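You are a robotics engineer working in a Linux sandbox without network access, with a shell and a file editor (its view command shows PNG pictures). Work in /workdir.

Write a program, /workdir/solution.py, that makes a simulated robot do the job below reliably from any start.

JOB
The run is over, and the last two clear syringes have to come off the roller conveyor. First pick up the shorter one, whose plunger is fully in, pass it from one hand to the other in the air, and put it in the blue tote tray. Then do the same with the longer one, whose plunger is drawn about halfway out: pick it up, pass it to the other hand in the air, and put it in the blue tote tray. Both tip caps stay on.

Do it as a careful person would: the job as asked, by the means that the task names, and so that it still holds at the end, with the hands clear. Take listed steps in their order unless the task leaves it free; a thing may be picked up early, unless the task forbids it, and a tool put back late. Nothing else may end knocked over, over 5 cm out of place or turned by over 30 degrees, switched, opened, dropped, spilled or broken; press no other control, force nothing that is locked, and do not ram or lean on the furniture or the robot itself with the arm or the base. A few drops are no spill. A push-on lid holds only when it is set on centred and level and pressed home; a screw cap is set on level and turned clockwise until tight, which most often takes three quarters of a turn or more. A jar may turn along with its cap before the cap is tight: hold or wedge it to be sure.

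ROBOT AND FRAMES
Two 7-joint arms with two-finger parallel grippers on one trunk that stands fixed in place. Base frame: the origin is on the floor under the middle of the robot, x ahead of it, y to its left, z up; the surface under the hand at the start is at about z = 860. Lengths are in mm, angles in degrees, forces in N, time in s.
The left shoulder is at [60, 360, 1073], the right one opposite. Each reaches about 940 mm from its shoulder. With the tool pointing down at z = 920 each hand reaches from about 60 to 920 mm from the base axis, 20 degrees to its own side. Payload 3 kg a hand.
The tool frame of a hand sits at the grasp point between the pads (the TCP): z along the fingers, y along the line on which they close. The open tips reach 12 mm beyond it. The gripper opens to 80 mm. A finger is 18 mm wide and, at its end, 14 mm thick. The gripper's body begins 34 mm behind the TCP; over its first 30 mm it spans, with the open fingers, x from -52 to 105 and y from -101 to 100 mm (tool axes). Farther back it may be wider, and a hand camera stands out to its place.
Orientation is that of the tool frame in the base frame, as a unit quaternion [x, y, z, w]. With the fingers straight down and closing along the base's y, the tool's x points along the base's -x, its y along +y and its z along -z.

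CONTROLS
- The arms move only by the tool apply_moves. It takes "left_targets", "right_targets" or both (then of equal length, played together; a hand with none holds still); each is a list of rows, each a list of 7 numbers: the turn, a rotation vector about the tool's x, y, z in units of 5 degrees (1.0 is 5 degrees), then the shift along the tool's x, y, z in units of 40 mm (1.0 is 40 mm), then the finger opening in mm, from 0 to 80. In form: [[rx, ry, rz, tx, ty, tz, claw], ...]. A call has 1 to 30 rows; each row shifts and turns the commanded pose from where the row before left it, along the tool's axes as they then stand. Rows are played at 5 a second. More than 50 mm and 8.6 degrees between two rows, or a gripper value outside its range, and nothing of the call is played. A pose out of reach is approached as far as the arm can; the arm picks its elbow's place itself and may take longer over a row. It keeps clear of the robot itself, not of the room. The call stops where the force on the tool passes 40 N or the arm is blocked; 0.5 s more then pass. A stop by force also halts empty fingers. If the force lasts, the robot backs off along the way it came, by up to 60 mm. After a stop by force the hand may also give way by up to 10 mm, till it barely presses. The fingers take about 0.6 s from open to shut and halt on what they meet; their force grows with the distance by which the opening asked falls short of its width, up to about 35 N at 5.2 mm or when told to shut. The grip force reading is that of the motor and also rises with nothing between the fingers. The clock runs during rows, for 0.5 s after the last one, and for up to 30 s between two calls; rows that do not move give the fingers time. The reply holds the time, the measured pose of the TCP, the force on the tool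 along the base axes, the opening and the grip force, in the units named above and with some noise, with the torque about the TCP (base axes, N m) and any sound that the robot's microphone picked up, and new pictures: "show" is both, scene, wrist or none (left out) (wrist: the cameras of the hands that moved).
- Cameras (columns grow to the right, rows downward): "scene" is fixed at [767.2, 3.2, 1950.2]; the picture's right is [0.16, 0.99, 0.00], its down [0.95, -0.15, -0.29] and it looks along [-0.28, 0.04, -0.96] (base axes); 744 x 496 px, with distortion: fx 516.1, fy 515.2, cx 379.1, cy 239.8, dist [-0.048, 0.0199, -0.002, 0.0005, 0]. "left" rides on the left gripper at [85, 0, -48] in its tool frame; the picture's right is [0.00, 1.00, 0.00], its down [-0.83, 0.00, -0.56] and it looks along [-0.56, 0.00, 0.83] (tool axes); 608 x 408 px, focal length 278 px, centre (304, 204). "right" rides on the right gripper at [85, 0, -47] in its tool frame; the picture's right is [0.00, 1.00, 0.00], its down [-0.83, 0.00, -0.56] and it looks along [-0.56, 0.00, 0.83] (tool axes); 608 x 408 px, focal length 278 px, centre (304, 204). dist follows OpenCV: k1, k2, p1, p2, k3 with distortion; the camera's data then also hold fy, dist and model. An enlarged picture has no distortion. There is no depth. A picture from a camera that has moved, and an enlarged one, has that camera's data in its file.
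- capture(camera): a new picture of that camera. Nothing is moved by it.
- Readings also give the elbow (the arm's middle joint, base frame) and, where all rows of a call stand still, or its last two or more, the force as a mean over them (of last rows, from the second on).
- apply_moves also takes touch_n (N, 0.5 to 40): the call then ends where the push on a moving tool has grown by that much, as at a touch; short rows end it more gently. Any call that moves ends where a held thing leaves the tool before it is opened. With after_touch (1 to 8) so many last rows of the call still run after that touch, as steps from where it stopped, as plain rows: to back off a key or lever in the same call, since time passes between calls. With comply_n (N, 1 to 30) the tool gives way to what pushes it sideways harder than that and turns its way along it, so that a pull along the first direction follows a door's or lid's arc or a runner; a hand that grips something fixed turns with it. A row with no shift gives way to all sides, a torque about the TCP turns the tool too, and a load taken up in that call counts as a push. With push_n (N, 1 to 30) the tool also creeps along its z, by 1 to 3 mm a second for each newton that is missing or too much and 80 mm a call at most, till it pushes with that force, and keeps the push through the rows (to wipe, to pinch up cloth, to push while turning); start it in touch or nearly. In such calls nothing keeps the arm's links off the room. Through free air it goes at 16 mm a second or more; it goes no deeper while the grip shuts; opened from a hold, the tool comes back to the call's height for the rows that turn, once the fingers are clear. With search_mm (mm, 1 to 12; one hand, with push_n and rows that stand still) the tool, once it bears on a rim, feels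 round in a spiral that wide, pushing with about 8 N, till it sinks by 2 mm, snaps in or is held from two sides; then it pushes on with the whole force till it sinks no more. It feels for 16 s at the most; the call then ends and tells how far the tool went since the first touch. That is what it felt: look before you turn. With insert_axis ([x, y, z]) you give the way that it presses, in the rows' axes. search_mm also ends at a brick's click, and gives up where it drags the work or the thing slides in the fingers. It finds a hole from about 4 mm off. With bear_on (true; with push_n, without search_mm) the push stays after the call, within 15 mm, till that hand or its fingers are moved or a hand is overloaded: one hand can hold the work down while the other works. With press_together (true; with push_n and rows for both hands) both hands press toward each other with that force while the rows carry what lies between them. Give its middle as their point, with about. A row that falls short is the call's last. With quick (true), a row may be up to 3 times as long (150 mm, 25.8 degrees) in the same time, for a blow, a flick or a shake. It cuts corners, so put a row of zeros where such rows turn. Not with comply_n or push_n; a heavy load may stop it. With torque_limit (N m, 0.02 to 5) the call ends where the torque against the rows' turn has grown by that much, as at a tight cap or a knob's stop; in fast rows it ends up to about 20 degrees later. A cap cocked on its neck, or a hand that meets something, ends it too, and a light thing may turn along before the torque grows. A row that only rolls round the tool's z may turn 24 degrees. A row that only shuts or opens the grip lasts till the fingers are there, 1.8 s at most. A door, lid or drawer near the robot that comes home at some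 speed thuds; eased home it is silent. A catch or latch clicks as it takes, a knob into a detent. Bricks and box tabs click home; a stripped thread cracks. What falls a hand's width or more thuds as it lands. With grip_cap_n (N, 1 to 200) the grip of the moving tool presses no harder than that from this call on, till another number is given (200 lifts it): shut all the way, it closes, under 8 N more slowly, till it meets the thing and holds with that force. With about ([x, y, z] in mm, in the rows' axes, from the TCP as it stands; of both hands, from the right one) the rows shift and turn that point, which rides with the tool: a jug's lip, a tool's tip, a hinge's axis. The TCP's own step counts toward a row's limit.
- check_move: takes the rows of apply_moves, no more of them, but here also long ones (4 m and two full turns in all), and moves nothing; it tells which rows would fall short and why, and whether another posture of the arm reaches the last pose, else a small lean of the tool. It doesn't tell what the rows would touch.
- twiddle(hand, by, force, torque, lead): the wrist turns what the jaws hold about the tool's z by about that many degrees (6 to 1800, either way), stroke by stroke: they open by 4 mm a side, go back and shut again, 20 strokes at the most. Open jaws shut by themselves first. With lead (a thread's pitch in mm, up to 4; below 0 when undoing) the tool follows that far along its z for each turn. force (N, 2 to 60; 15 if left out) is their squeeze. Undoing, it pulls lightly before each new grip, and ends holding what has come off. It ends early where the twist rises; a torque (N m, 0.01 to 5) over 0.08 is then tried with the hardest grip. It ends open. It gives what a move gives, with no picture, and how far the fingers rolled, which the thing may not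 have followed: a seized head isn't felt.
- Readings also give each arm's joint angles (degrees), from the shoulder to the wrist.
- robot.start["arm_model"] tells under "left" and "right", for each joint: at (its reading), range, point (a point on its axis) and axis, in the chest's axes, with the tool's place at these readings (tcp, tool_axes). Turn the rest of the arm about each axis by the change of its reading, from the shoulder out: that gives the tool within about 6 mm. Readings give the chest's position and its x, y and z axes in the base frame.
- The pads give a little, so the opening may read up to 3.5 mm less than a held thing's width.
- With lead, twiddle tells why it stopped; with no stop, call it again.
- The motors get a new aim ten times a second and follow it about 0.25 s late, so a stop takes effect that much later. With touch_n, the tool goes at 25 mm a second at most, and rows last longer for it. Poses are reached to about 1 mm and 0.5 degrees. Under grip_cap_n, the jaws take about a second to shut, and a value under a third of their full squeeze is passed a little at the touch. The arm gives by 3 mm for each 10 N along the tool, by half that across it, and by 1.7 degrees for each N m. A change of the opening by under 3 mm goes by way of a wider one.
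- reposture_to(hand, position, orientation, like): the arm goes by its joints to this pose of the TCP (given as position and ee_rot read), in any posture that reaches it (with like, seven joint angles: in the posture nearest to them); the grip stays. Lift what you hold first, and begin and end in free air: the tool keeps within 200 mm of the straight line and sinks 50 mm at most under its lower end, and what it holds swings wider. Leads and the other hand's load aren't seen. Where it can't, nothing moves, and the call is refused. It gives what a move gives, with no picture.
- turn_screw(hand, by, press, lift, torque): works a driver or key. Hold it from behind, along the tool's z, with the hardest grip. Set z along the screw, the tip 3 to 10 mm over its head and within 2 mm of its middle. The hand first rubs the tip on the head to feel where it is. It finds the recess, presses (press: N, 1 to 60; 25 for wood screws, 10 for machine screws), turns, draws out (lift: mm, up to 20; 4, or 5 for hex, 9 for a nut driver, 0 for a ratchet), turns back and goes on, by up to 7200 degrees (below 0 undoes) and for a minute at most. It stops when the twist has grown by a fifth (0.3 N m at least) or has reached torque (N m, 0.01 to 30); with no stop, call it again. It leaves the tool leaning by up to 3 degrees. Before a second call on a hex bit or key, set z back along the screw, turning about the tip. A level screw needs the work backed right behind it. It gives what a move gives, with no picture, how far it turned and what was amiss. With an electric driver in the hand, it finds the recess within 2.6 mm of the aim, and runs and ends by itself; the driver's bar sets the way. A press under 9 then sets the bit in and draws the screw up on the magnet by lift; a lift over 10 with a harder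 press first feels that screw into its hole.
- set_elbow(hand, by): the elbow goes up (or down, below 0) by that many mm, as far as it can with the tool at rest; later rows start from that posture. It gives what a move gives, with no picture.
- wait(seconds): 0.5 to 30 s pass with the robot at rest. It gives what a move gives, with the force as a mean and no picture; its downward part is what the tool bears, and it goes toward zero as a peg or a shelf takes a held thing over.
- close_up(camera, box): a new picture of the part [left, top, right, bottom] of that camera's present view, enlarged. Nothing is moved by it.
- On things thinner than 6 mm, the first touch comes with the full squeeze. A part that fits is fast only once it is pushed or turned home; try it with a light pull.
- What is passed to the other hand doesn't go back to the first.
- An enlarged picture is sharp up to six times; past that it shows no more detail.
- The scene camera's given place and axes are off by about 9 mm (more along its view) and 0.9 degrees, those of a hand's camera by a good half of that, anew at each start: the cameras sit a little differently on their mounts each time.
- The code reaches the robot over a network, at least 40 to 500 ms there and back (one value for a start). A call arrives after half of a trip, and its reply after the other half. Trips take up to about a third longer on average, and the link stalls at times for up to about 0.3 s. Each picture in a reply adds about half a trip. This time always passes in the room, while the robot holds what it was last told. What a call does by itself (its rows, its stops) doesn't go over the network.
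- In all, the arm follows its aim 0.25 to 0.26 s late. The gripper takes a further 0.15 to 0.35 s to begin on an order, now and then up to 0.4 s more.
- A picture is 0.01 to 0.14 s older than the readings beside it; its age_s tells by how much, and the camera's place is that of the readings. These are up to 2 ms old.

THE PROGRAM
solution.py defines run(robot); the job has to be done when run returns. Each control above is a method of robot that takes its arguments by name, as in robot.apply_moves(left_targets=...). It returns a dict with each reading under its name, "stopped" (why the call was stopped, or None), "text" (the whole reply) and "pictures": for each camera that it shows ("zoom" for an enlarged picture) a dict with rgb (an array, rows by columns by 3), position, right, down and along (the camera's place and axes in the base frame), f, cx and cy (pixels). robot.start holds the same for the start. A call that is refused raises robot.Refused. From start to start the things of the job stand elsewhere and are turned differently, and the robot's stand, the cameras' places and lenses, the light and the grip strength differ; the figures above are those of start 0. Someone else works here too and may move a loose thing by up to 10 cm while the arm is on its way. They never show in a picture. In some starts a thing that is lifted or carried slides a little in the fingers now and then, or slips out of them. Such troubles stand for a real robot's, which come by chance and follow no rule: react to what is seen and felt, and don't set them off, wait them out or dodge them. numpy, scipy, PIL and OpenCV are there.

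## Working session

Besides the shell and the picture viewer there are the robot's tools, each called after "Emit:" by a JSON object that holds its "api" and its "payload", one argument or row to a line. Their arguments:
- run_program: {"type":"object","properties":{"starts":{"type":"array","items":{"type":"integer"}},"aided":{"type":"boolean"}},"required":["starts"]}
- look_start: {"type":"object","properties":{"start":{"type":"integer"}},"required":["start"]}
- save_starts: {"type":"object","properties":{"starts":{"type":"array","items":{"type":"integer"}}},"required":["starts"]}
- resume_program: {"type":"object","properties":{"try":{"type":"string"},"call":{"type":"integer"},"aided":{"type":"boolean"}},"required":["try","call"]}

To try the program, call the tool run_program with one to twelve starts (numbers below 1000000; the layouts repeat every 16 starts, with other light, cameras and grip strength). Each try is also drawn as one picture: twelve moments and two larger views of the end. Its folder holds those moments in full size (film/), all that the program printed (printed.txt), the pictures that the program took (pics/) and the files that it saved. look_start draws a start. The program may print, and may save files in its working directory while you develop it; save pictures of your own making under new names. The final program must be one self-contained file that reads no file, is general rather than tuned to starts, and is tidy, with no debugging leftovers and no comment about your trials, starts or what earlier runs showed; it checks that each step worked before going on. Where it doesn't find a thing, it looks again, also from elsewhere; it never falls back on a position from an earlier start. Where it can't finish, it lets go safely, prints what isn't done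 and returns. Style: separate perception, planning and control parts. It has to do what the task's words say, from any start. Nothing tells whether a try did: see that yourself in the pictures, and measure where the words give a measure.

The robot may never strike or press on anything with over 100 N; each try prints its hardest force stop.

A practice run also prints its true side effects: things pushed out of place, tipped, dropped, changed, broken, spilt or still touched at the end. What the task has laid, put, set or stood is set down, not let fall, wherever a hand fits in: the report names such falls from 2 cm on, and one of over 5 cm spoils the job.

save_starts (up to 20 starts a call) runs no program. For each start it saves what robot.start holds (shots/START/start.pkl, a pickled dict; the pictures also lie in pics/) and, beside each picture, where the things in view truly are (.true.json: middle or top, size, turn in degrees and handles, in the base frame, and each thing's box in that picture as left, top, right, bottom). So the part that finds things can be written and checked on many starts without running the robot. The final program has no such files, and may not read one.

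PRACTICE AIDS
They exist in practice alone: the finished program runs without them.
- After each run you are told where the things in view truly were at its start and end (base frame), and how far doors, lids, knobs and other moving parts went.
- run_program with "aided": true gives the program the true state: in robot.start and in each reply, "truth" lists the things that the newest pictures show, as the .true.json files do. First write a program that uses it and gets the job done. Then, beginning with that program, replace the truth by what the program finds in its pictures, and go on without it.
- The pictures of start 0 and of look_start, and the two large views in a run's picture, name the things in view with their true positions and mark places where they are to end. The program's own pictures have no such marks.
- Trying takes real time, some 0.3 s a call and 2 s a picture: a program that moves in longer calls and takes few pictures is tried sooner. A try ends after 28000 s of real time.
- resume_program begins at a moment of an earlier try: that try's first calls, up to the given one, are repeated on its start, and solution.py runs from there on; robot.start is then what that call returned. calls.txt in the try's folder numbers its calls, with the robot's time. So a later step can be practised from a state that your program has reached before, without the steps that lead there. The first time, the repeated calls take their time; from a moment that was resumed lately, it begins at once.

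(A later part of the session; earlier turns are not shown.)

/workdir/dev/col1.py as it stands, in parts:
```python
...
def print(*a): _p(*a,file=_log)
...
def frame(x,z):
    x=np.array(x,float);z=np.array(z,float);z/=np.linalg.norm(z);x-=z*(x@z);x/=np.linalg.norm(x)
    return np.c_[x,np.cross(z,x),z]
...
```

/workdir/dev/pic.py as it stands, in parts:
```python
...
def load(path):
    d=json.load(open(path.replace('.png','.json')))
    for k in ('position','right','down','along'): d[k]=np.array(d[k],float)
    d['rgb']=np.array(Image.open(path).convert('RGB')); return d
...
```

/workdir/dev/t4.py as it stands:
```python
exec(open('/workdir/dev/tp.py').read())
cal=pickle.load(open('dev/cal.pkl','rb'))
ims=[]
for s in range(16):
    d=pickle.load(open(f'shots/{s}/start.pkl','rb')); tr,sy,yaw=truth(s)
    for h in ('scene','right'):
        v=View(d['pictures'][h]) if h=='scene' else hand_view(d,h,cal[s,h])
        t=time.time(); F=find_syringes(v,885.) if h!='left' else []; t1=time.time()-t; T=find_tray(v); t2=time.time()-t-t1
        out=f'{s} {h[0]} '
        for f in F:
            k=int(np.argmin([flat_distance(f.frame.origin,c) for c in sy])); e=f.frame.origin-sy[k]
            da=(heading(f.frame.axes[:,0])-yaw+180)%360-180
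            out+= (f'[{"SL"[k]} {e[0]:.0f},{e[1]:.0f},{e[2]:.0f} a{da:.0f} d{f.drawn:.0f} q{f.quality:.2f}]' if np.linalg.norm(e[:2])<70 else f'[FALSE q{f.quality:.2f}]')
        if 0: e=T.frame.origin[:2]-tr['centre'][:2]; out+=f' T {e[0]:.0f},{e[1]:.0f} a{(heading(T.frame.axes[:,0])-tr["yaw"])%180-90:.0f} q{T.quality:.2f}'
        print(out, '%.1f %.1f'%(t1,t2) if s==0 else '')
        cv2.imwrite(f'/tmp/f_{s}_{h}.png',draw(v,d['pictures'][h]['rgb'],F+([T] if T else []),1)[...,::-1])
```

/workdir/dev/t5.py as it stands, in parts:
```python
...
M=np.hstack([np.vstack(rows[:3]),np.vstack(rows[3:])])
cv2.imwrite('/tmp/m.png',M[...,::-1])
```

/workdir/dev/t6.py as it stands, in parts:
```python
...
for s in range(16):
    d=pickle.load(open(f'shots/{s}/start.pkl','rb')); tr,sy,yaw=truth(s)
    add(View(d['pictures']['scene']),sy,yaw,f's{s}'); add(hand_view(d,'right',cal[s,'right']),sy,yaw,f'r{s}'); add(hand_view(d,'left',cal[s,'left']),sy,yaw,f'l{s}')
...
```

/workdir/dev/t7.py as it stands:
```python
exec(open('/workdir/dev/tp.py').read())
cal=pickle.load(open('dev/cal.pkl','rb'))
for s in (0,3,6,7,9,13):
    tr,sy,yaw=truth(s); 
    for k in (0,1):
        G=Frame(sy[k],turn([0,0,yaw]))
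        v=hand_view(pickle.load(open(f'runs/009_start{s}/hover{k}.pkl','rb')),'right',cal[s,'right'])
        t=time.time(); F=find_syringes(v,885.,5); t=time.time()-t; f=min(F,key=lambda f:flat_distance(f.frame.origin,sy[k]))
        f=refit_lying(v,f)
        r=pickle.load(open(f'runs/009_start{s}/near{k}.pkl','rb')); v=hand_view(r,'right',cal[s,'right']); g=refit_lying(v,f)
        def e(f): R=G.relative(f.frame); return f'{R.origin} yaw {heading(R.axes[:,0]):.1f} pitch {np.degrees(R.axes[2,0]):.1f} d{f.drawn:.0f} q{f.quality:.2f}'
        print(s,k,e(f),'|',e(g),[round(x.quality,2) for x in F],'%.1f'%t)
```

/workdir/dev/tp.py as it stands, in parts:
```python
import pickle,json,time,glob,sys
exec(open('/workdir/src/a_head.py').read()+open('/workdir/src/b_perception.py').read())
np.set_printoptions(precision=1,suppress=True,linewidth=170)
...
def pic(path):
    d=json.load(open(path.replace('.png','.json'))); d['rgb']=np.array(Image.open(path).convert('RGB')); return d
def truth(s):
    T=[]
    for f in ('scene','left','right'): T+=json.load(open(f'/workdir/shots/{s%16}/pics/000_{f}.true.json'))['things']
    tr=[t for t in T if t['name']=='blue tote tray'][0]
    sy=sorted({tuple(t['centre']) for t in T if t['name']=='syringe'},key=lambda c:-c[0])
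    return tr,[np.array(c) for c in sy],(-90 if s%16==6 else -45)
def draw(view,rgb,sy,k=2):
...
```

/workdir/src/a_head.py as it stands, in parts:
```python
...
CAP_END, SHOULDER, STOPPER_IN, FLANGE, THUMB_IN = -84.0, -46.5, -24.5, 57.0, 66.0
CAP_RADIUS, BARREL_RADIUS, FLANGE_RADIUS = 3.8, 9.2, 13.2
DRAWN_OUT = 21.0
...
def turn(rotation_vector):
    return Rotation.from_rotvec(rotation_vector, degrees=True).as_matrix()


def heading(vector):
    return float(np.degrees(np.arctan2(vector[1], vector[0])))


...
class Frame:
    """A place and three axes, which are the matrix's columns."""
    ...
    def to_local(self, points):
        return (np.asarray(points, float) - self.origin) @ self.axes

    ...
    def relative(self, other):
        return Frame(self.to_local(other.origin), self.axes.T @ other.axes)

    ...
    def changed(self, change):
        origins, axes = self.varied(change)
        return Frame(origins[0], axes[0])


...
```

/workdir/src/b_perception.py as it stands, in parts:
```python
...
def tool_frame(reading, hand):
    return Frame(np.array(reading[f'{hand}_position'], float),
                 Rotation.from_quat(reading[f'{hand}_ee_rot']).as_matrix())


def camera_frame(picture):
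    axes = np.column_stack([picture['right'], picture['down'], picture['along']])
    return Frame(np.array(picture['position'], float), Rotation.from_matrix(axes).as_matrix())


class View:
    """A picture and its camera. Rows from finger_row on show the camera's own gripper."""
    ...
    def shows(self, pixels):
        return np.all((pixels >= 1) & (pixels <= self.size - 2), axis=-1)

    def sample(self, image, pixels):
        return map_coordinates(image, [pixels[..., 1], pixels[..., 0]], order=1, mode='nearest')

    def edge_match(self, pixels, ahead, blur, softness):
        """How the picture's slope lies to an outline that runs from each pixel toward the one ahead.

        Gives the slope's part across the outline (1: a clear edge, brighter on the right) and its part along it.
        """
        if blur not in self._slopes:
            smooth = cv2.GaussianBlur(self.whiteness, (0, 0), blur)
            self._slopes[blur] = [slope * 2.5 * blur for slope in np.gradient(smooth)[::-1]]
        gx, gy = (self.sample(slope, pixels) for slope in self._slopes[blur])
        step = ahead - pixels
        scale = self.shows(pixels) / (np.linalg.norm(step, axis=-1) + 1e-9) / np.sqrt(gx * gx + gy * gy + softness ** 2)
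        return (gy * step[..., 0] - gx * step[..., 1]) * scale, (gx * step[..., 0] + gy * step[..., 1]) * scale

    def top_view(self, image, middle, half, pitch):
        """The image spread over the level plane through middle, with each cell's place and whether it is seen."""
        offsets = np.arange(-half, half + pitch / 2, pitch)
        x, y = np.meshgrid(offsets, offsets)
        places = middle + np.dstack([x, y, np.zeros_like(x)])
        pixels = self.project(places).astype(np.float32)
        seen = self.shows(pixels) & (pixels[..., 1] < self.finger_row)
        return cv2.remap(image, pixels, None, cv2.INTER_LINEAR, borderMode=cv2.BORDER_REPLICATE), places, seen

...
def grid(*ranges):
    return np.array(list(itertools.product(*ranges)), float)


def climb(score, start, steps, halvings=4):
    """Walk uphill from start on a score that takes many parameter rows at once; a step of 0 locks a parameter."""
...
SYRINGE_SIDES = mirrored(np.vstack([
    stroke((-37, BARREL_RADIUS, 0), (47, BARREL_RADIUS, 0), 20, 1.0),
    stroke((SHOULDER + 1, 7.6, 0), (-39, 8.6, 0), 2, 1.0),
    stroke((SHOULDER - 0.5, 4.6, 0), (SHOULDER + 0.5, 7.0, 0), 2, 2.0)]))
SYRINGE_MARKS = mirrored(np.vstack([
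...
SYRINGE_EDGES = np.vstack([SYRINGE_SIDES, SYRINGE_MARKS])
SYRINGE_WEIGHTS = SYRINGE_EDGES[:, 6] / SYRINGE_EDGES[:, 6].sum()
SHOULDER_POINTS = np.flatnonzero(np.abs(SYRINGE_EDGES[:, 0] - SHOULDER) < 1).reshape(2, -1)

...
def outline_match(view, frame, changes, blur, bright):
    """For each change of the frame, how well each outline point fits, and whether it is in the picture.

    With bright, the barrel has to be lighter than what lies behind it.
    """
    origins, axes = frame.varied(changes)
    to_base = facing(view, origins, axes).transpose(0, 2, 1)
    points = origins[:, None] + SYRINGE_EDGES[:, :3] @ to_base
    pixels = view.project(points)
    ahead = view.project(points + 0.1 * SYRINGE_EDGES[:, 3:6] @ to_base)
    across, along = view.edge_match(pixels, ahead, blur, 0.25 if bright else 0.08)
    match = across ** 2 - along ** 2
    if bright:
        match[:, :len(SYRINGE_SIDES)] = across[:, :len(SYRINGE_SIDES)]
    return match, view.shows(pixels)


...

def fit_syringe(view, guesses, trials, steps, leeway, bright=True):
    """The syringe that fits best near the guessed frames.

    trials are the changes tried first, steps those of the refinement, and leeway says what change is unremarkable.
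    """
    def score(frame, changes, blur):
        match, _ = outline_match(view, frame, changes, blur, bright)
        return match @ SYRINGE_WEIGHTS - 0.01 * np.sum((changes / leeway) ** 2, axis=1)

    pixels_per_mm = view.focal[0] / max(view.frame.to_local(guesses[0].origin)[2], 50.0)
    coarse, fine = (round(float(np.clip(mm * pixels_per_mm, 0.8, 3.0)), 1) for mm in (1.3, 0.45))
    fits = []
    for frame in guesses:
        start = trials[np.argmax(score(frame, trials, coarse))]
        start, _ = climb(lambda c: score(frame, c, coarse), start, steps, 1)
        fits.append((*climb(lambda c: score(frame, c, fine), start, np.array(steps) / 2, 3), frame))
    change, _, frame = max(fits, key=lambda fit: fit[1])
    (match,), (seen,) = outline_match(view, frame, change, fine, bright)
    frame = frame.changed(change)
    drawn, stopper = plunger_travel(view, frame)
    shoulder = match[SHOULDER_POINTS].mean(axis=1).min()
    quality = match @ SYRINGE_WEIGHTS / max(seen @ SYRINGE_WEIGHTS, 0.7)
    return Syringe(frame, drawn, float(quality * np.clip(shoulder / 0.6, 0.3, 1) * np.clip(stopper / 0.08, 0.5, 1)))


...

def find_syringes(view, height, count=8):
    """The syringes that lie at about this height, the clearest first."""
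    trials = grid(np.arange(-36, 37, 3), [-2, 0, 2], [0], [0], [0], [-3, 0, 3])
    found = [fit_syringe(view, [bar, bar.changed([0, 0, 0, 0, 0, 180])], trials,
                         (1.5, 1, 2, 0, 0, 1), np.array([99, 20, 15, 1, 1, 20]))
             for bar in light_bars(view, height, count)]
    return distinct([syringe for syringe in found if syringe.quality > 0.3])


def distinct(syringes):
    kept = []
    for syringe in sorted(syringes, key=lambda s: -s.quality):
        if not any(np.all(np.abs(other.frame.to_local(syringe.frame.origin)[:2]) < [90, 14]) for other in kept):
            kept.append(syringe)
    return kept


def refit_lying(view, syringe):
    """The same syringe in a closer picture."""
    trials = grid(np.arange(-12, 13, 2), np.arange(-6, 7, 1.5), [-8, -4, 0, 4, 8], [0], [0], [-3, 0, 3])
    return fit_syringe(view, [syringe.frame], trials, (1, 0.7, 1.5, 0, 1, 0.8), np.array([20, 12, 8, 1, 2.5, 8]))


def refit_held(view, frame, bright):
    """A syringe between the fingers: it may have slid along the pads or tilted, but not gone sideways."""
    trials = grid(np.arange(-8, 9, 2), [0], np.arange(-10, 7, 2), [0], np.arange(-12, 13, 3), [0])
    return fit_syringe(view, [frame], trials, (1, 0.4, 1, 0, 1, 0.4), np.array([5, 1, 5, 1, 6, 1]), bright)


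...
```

```bash
cd /workdir; python - <<'E'
p='src/b_perception.py'; s=open(p).read()
old=s[s.index("def fit_syringe("):s.index("    (match,), (seen,) =")]
new='''def fit_syringe(view, frame, trials, steps, leeway, bright=True):
    """The syringe that fits best near the frame.

    trials are the changes tried first, steps those of the refinement, and leeway says what change is unremarkable.
    """
    def score(changes, blur):
        match, _ = outline_match(view, frame, changes, blur, bright)
        return match @ SYRINGE_WEIGHTS - 0.01 * np.sum((changes / leeway) ** 2, axis=1)

    pixels_per_mm = view.focal[0] / max(view.frame.to_local(frame.origin)[2], 50.0)
    coarse, fine = (round(float(np.clip(mm * pixels_per_mm, 0.7, 3.0)), 1) for mm in (1.3, 0.4))
    change = trials[np.argmax(score(trials, coarse))]
    change, _ = climb(lambda c: score(c, coarse), change, steps, 1)
    change, _ = climb(lambda c: score(c, fine), change, np.array(steps) / 2, 3)
'''
s=s.replace(old,new)
old=s[s.index("    trials = grid(np.arange(-36"):s.index("    return distinct([")]
new='''    trials = grid(np.arange(-10, 11, 2.5), [-2, 0, 2], [0], [0], [0], [-3, 0, 3])
    starts = grid([-22, 0, 22], [0], [0], [0], [0], [0, 180])
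    found = [fit_syringe(view, bar.changed(start), trials, (1.5, 1, 2, 0, 0, 1), np.array([40, 20, 15, 1, 1, 20]))
             for bar in light_bars(view, height, count) for start in starts]
'''
s=s.replace(old,new).replace("fit_syringe(view, [syringe.frame]","fit_syringe(view, syringe.frame").replace("fit_syringe(view, [frame]","fit_syringe(view, frame").replace("height, count=8","height, count=6")
open(p,'w').write(s)
E
python dev/t7.py | cut -d'|' -f2 | cut -d' ' -f10- | tr -s ' ' | tr '\n' ';';echo;  python dev/t4.py | sed 's/\[FALSE q/[F/g; s/ [-0-9]*,[-0-9]*,[-0-9]* a[-0-9]*//g' | paste - - | tr -s '\t ' ' '
cat > /tmp/d.py <<'E'
exec(open('/workdir/dev/tp.py').read())
d=pickle.load(open(f'shots/15/start.pkl','rb')); tr,sy,yaw=truth(15)
v=View(d['pictures']['scene']); print([(b.origin-sy[1],heading(b.axes[:,0])) for b in light_bars(v,885.,10)])
E
python /tmp/d.py
```

```text
0.4 d1 q0.85 [0.76, 0.72] 2.8;d35 q0.88 [0.78, 0.65] 2.7;q0.88 [0.73, 0.71] 2.6;q0.89 [0.74] 2.3;d0 q0.83 [0.67, 0.66] 2.3;d35 q0.84 [0.7, 0.6] 2.7;-0.5 d0 q0.81 [0.67, 0.65] 2.8;d35 q0.84 [0.71] 2.6;d2 q0.90 [0.73, 0.72] 1.9;pitch -1.0 d35 q0.77 [0.76] 2.0;0.4 d2 q0.85 [0.76, 0.72] 1.7;d35 q0.82 [0.79] 1.8;
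0 s [L d32 q0.64][S d0 q0.63] 2.8 0.3 0 r [S d7 q0.72] 1.7 0.3
1 s [L d31 q0.72][S d0 q0.70] 1 r [S d4 q0.77] 
2 s [L d30 q0.32] 2 r [L d34 q0.73][S d2 q0.72] 
3 s [L d32 q0.70][S d0 q0.60] 3 r [L d34 q0.73][S d3 q0.71] 
4 s [L d32 q0.64][S d0 q0.63] 4 r [S d9 q0.71] 
5 s [L d32 q0.70][S d0 q0.70] 5 r [S d5 q0.75] 
6 s [L d33 q0.66][S d0 q0.64] 6 r [S d3 q0.66] 
7 s [L d31 q0.65][S d0 q0.65] 7 r [L d34 q0.64][S d4 q0.64] 
8 s [L d32 q0.68][S d0 q0.68] 8 r [L d33 q0.77][S d3 q0.74] 
9 s [L d29 q0.68][S d0 q0.66] 9 r [L d34 q0.75][S d5 q0.72] 
10 s [L d33 q0.65][S d0 q0.62][F0.49] 10 r [S d13 q0.69] 
11 s [L d32 q0.70][S d2 q0.68] 11 r [S d10 q0.68][L d36 q0.49] 
12 s [S d0 q0.67][L d32 q0.67] 12 r [S d7 q0.75][L d34 q0.68] 
13 s [L d32 q0.68][S d0 q0.68] 13 r [L d33 q0.76][S d1 q0.67] 
14 s [S d0 q0.64][L d32 q0.64] 14 r [S d10 q0.73] 
15 s [S d0 q0.72] 15 r [S d12 q0.73] 
[(array([414.4, 426.1,  -5. ]), 138.0), (array([-295.6,  552.1,   -5. ]), 138.0), (array([-251.6,  456.1,   -5. ]), 53.99999999999999), (array([110.4, 124.1,  -5. ]), 138.0), (array([ 38.4, -29.9,  -5. ]), 132.0), (array([-261.6,  522.1,   -5. ]), 138.0), (array([-329.6,  582.1,   -5. ]), 144.0), (array([-105.6,    8.1,   -5. ]), 42.0), (array([ 2.4,  6.1, -5. ]), 132.0), (array([-15.6, 100.1,  -5. ]), 42.0)]
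```

```bash
cd /workdir; sed -i 's/height, count=6/height, count=10/' src/b_perception.py; cat > dev/t8.py <<'E'
exec(open('/workdir/dev/tp.py').read())
import re
cal=pickle.load(open('dev/cal.pkl','rb'))
ims=[]
for run in ['007_start0','007_start8']+[f'008_start{s}' for s in range(9,16)]:
    s=int(run.split('start')[1]); d=pickle.load(open(f'shots/{s}/start.pkl','rb'))
    mount=tool_frame(d,'right').relative(camera_frame(d['pictures']['right'])).changed(cal[s,'right'])
    L=open(f'runs/{run}/log.txt').read().split('\n'); seats=[i for i,l in enumerate(L) if l.startswith('seat')]
    P=sorted(glob.glob(f'runs/{run}/pics/*_right.png'))[1:]
    for k,i0 in enumerate(seats):
        T=[l for l in L[i0:] if 'in right' in l][:5]
        out=f'{s} {k} '; frame=Frame(np.array([22.,0,4]),turn([0,180,0]))
        for j in (1,3,4):
            p=pic(P[10*k+3+j]); v=View(p,mount)
            t=[float(x) for x in re.findall(r'-?\d+\.?\d*',T[j])]
            f=refit_held(v,frame,j<4); frame=f.frame
            o=f.frame.origin; out+=f'| z{t[2]:.0f} t{t[4]-90:.0f}: e{o-t[:3]} t{np.degrees(f.frame.axes[2,0]):.0f} d{f.drawn:.0f} q{f.quality:.2f} '
            if j==4 and k==s%2: ims.append(draw(v,p['rgb'],[f],1)[:,200:440])
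        print(out)
cv2.imwrite('/tmp/m.png',np.hstack(ims[:8])[...,::-1])
E
python dev/t8.py
```

```text
9 0 | z8 t0: e[-0.3  0.1  1. ] t-0 d4 q0.82 | z7 t0: e[ 0.2 -0.2  1.7] t-0 d4 q0.69 | z7 t0: e[-2.7 -0.1 12.2] t4 d8 q0.66 
9 1 | z8 t0: e[-0.6 -0.3  0.5] t1 d28 q0.41 | z8 t-1: e[-0.4 -0.4  1. ] t1 d26 q0.35 | z8 t0: e[-0.4  0.4  6.2] t6 d40 q0.28 
10 0 | z6 t0: e[-1.7 -0.2  0.7] t-2 d2 q0.84 | z9 t4: e[-1.4 -0.6  0.9] t-5 d0 q0.60 | z9 t0: e[-1.9  0.1  5.4] t1 d2 q0.57 
10 1 | z5 t0: e[-1.4 -0.4  1. ] t0 d38 q0.42 | z3 t0: e[-1.5 -0.1  0.8] t-1 d35 q0.33 | z4 t0: e[-1.2 -0.   3.2] t-1 d30 q0.58 
11 0 | z5 t0: e[-0.6  0.3  1.4] t-0 d3 q0.82 | z5 t-1: e[-0.9  0.   1.6] t-0 d3 q0.69 | z5 t0: e[-1.5 -0.3  4.5] t-2 d5 q0.64 
11 1 | z6 t0: e[ 0.1 -0.1  1. ] t-0 d28 q0.40 | z6 t0: e[-0.7  0.1  1.7] t-1 d27 q0.33 | z6 t0: e[-3.8 -0.   5.2] t-3 d32 q0.09 
12 0 | z6 t0: e[-0.2  0.5  1.5] t1 d4 q0.82 | z10 t4: e[-1.3 -0.1  2.7] t-6 d2 q0.69 | z12 t0: e[-2.3 -0.6  5.6] t-12 d2 q0.67 
12 1 | z6 t0: e[-0.8 -0.5  1. ] t-0 d26 q0.41 | z7 t0: e[-0.6  0.6  1.9] t-0 d27 q0.33 | z7 t0: e[-2.1 -0.   4.7] t-3 d47 q0.43 
13 0 | z6 t0: e[-1.1 -0.3  1.5] t-2 d4 q0.78 | z6 t0: e[ 0.  -0.3  2. ] t-0 d4 q0.62 | z5 t0: e[-4.6 -0.5  6. ] t-4 d4 q0.19 
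13 1 | z5 t0: e[-0.1 -0.1  1.3] t-1 d28 q0.38 | z5 t-1: e[-0.1 -0.1  1.2] t-1 d26 q0.29 | z4 t0: e[-3.1 -0.1  4.8] t-3 d41 q0.52 
14 0 | z5 t0: e[-0.4 -0.3  1.5] t1 d4 q0.79 | z5 t0: e[-1.8 -0.5  2.2] t-1 d3 q0.61 | z5 t0: e[-3.5 -0.3  5.4] t-4 d3 q0.61 
14 1 | z5 t0: e[-1.1 -0.5  1. ] t-1 d28 q0.40 | z4 t0: e[-0.7 -0.   2. ] t-1 d26 q0.31 | z3 t0: e[-2.1 -0.6  6.3] t-4 d40 q0.61 
15 0 | z7 t0: e[-0.3  0.5  1. ] t1 d3 q0.81 | z7 t-1: e[-0.8  0.8  1.6] t1 d3 q0.65 | z7 t0: e[-1.5 -0.2  3.5] t-2 d4 q0.69 
15 1 | z5 t0: e[-0.3  0.2  1. ] t2 d28 q0.40 | z4 t0: e[-1.  -0.4  1.2] t1 d26 q0.31 | z4 t0: e[-2.6  0.5  0.8] t1 d26 q0.09 
```

View /tmp/m.png

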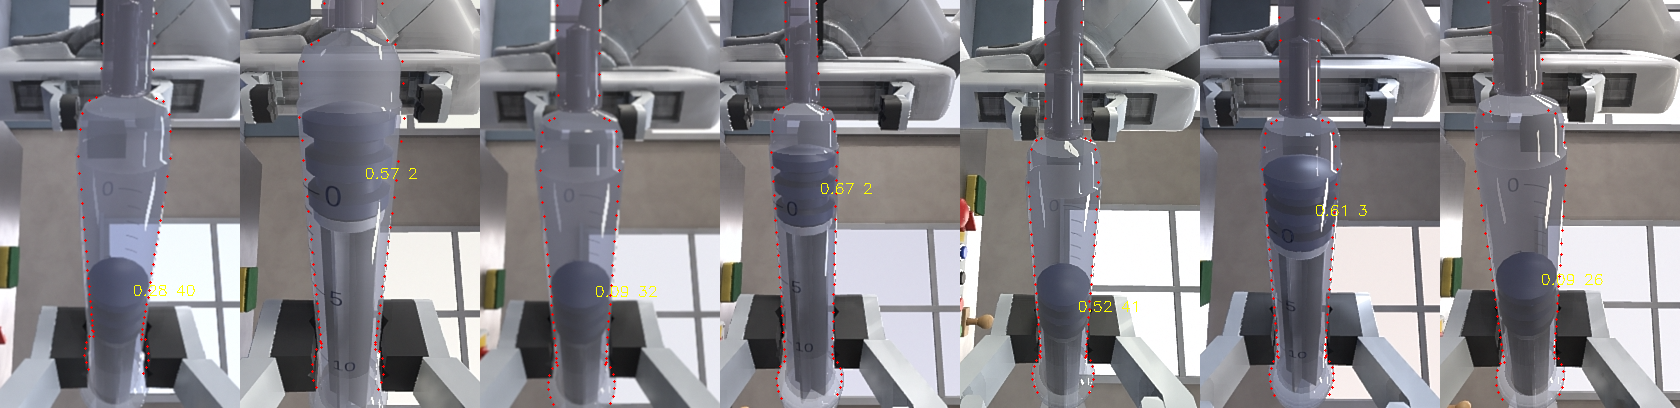

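```bash
cd /workdir; python - <<'E'
p='src/b_perception.py'; s=open(p).read()
s=s.replace("""    across, along = view.edge_match(pixels, ahead, blur, 0.25 if bright else 0.08)
""","""    across, along = view.edge_match(pixels, ahead, blur, 0.25 if bright else 0.08, GLOW * bright * IS_SIDE)
""").replace("""    if bright:
        match[:, :len(SYRINGE_SIDES)] = across[:, :len(SYRINGE_SIDES)]
    return match, view.shows(pixels)""","""    return np.where(bright & IS_SIDE, across, match), view.shows(pixels)""").replace("""    match = across ** 2 - along ** 2
    return np.where(bright & IS_SIDE, across, match)""","""    return np.where(bright & IS_SIDE, across, across ** 2 - along ** 2)""")
s=s.replace("SHOULDER_POINTS =","IS_SIDE = np.arange(len(SYRINGE_EDGES)) < len(SYRINGE_SIDES)\nGLOW = 0.6\nSHOULDER_POINTS =")
old=s[s.index("    def edge_match("):s.index("    def top_view(")]
new='''    def edge_match(self, pixels, ahead, blur, softness, glow=0.0):
        """How the picture's slope lies to an outline that runs from each pixel toward the one ahead.

        Gives the slope's part across the outline (1: a clear edge, brighter on the right) and its part along it.
        glow is the number of pixels by which the bright side seems to spread over the dark one.
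        """
        if blur not in self._slopes:
            smooth = cv2.GaussianBlur(self.whiteness, (0, 0), blur)
            self._slopes[blur] = [slope * 2.5 * blur for slope in np.gradient(smooth)[::-1]]
        step = ahead - pixels
        dx, dy = np.moveaxis(step, -1, 0) / (np.linalg.norm(step, axis=-1) + 1e-9)
        places = pixels + np.stack([glow * dy, -glow * dx], axis=-1)
        gx, gy = (self.sample(slope, places) for slope in self._slopes[blur])
        scale = self.shows(pixels) / np.sqrt(gx * gx + gy * gy + softness ** 2)
        return (gy * dx - gx * dy) * scale, (gx * dx + gy * dy) * scale

'''
s=s.replace(old,new)
s=s.replace("(SHOULDER + 1, 7.6, 0), (-39, 8.6, 0)","(SHOULDER + 1, 7.3, 0), (-39, 8.2, 0)").replace("(SHOULDER - 0.5, 4.6, 0), (SHOULDER + 0.5, 7.0, 0)","(SHOULDER - 0.5, 4.5, 0), (SHOULDER + 0.5, 6.7, 0)")
open(p,'w').write(s)
p='src/a_head.py'; s=open(p).read().replace("3.8, 9.2, 13.2","3.7, 8.8, 13.2"); open(p,'w').write(s)
E
python dev/t8.py | sed 's/ d[0-9]* / /g'; python dev/t7.py | sed 's/yaw//g;s/pitch//g' | cut -c1-100
```

```text
9 0 | z8 t0: e[-0.3  0.   0.1] t0 q0.81 | z7 t0: e[ 0.2 -0.3  0.6] t0 q0.68 | z7 t0: e[-1.3 -0.   8. ] t4 q0.62 
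9 1 | z8 t0: e[-0.1 -0.3 -0.7] t2 q0.40 | z8 t-1: e[-0.  -0.4 -0.1] t2 q0.35 | z8 t0: e[ 0.5 -0.1  5.2] t8 q0.34 
10 0 | z6 t0: e[-1.8 -0.2 -0.7] t-0 q0.83 | z9 t4: e[-1.5 -0.1  2.8] t1 q0.58 | z9 t0: e[-2.   0.8  9.1] t-0 q0.55 
10 1 | z5 t0: e[-1.2 -0.4 -0. ] t1 q0.41 | z3 t0: e[-1.4 -0.1  1. ] t1 q0.32 | z4 t0: e[-0.6 -0.4 -1. ] t0 q0.58 
11 0 | z5 t0: e[-0.6  0.4  1.1] t-0 q0.80 | z5 t-1: e[-1.   0.   1.2] t0 q0.67 | z5 t0: e[-1.1 -0.4  2.8] t-2 q0.66 
11 1 | z6 t0: e[ 0.4 -0.   0.2] t0 q0.39 | z6 t0: e[-0.6  0.1  1.1] t-0 q0.31 | z6 t0: e[-2.2 -0.2  6.9] t5 q0.09 
12 0 | z6 t0: e[0.2 0.6 0.5] t2 q0.81 | z10 t4: e[-0.3  0.1  0.6] t-4 q0.70 | z12 t0: e[-0.8 -0.2  2.2] t-10 q0.69 
12 1 | z6 t0: e[-0.6 -0.4  0.2] t0 q0.41 | z7 t0: e[0.2 0.7 0.3] t1 q0.33 | z7 t0: e[-1.5  0.2  4.1] t-2 q0.56 
13 0 | z6 t0: e[-0.8 -0.2  1.7] t0 q0.77 | z6 t0: e[ 0.7 -0.3  0.8] t1 q0.61 | z5 t0: e[ 0.1 -0.8 12.7] t8 q0.48 
13 1 | z5 t0: e[ 0.3 -0.1  0.4] t-1 q0.38 | z5 t-1: e[ 0.1 -0.1  0.4] t-1 q0.29 | z4 t0: e[-0.2 -0.1  7.4] t8 q0.27 
14 0 | z5 t0: e[-0.  -0.3  0.6] t1 q0.79 | z5 t0: e[-0.9 -0.4  1.5] t1 q0.62 | z5 t0: e[-2.7 -0.2  3.9] t-3 q0.60 
14 1 | z5 t0: e[-0.7 -0.5 -0. ] t0 q0.39 | z4 t0: e[-0.2  0.   1.3] t-1 q0.30 | z3 t0: e[-1.6 -0.3  5.7] t-3 q0.55 
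15 0 | z7 t0: e[0.1 0.6 0. ] t2 q0.80 | z7 t-1: e[-0.6  0.9  0.4] t2 q0.64 | z7 t0: e[-1.5  0.3  3.8] t-2 q0.69 
15 1 | z5 t0: e[-0.3  0.2  0. ] t1 q0.39 | z4 t0: e[-0.9 -0.3  0.7] t1 q0.31 | z4 t0: e[-3.2  0.4  0.6] t-0 q0.10 
0 0 [-0.7  0.7  0. ]  0.4  -1.2 d0 q0.77 | [ 0.4  0.3 -2.1]  0.4  -0.2 d1 q0.84 [0.76, 0.72] 2.2
0 1 [-0.3  1.   1. ]  0.3  -1.0 d33 q0.78 | [-0.2  0.  -0.9]  0.4  -0.7 d34 q0.88 [0.78, 0.65] 2.0
3 0 [3.  1.8 2. ]  -0.0  -0.6 d0 q0.73 | [0.5 1.5 1.8]  0.2  -0.5 d1 q0.88 [0.73, 0.71] 2.4
3 1 [1.6 0.2 1.6]  -0.1  -0.9 d33 q0.75 | [0.6 0.2 2. ]  0.2  -1.1 d34 q0.88 [0.74] 3.0
6 0 [ 1.5 -0.7  0.1]  0.5  -1.0 d0 q0.68 | [-0.  -0.9  0.5]  0.3  -1.6 d0 q0.84 [0.68, 0.66] 2.9
6 1 [ 1.2 -2.   2.1]  0.4  -1.1 d32 q0.70 | [ 1.  -1.4 -0.7]  0.4  -0.7 d34 q0.83 [0.7, 0.6] 2.7
7 0 [ 0.4  1.  -0.8]  -0.0  -0.6 d0 q0.67 | [-1.   0.5  1.4]  -0.1  -1.2 d0 q0.81 [0.67, 0.64] 2.9
7 1 [-0.5 -0.1  0.2]  -0.1  -0.5 d34 q0.71 | [-0.9  0.4  0.4]  -0.1  -1.4 d35 q0.84 [0.71] 2.9
9 0 [ 0.3  0.1 -0.4]  0.1  -1.4 d0 q0.74 | [ 0.3 -0.4  0.6]  0.1  -1.7 d1 q0.89 [0.73, 0.72] 2.7
9 1 [-0.4 -0.8  1. ]  -0.0  -1.2 d33 q0.76 | [-0.1 -0.7  1.2]  0.1  -1.9 d34 q0.72 [0.75] 2.1
13 0 [ 0.9  0.4 -0.6]  0.1  -1.2 d0 q0.77 | [ 2.   0.2 -1.5]  0.2  -0.1 d1 q0.84 [0.76, 0.72] 1.8
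13 1 [ 0.5 -0.1  0. ]  0.1  -0.7 d33 q0.79 | [ 1.1 -0.2 -0.6]  0.2  -0.9 d35 q0.78 [0.78] 2.0
```

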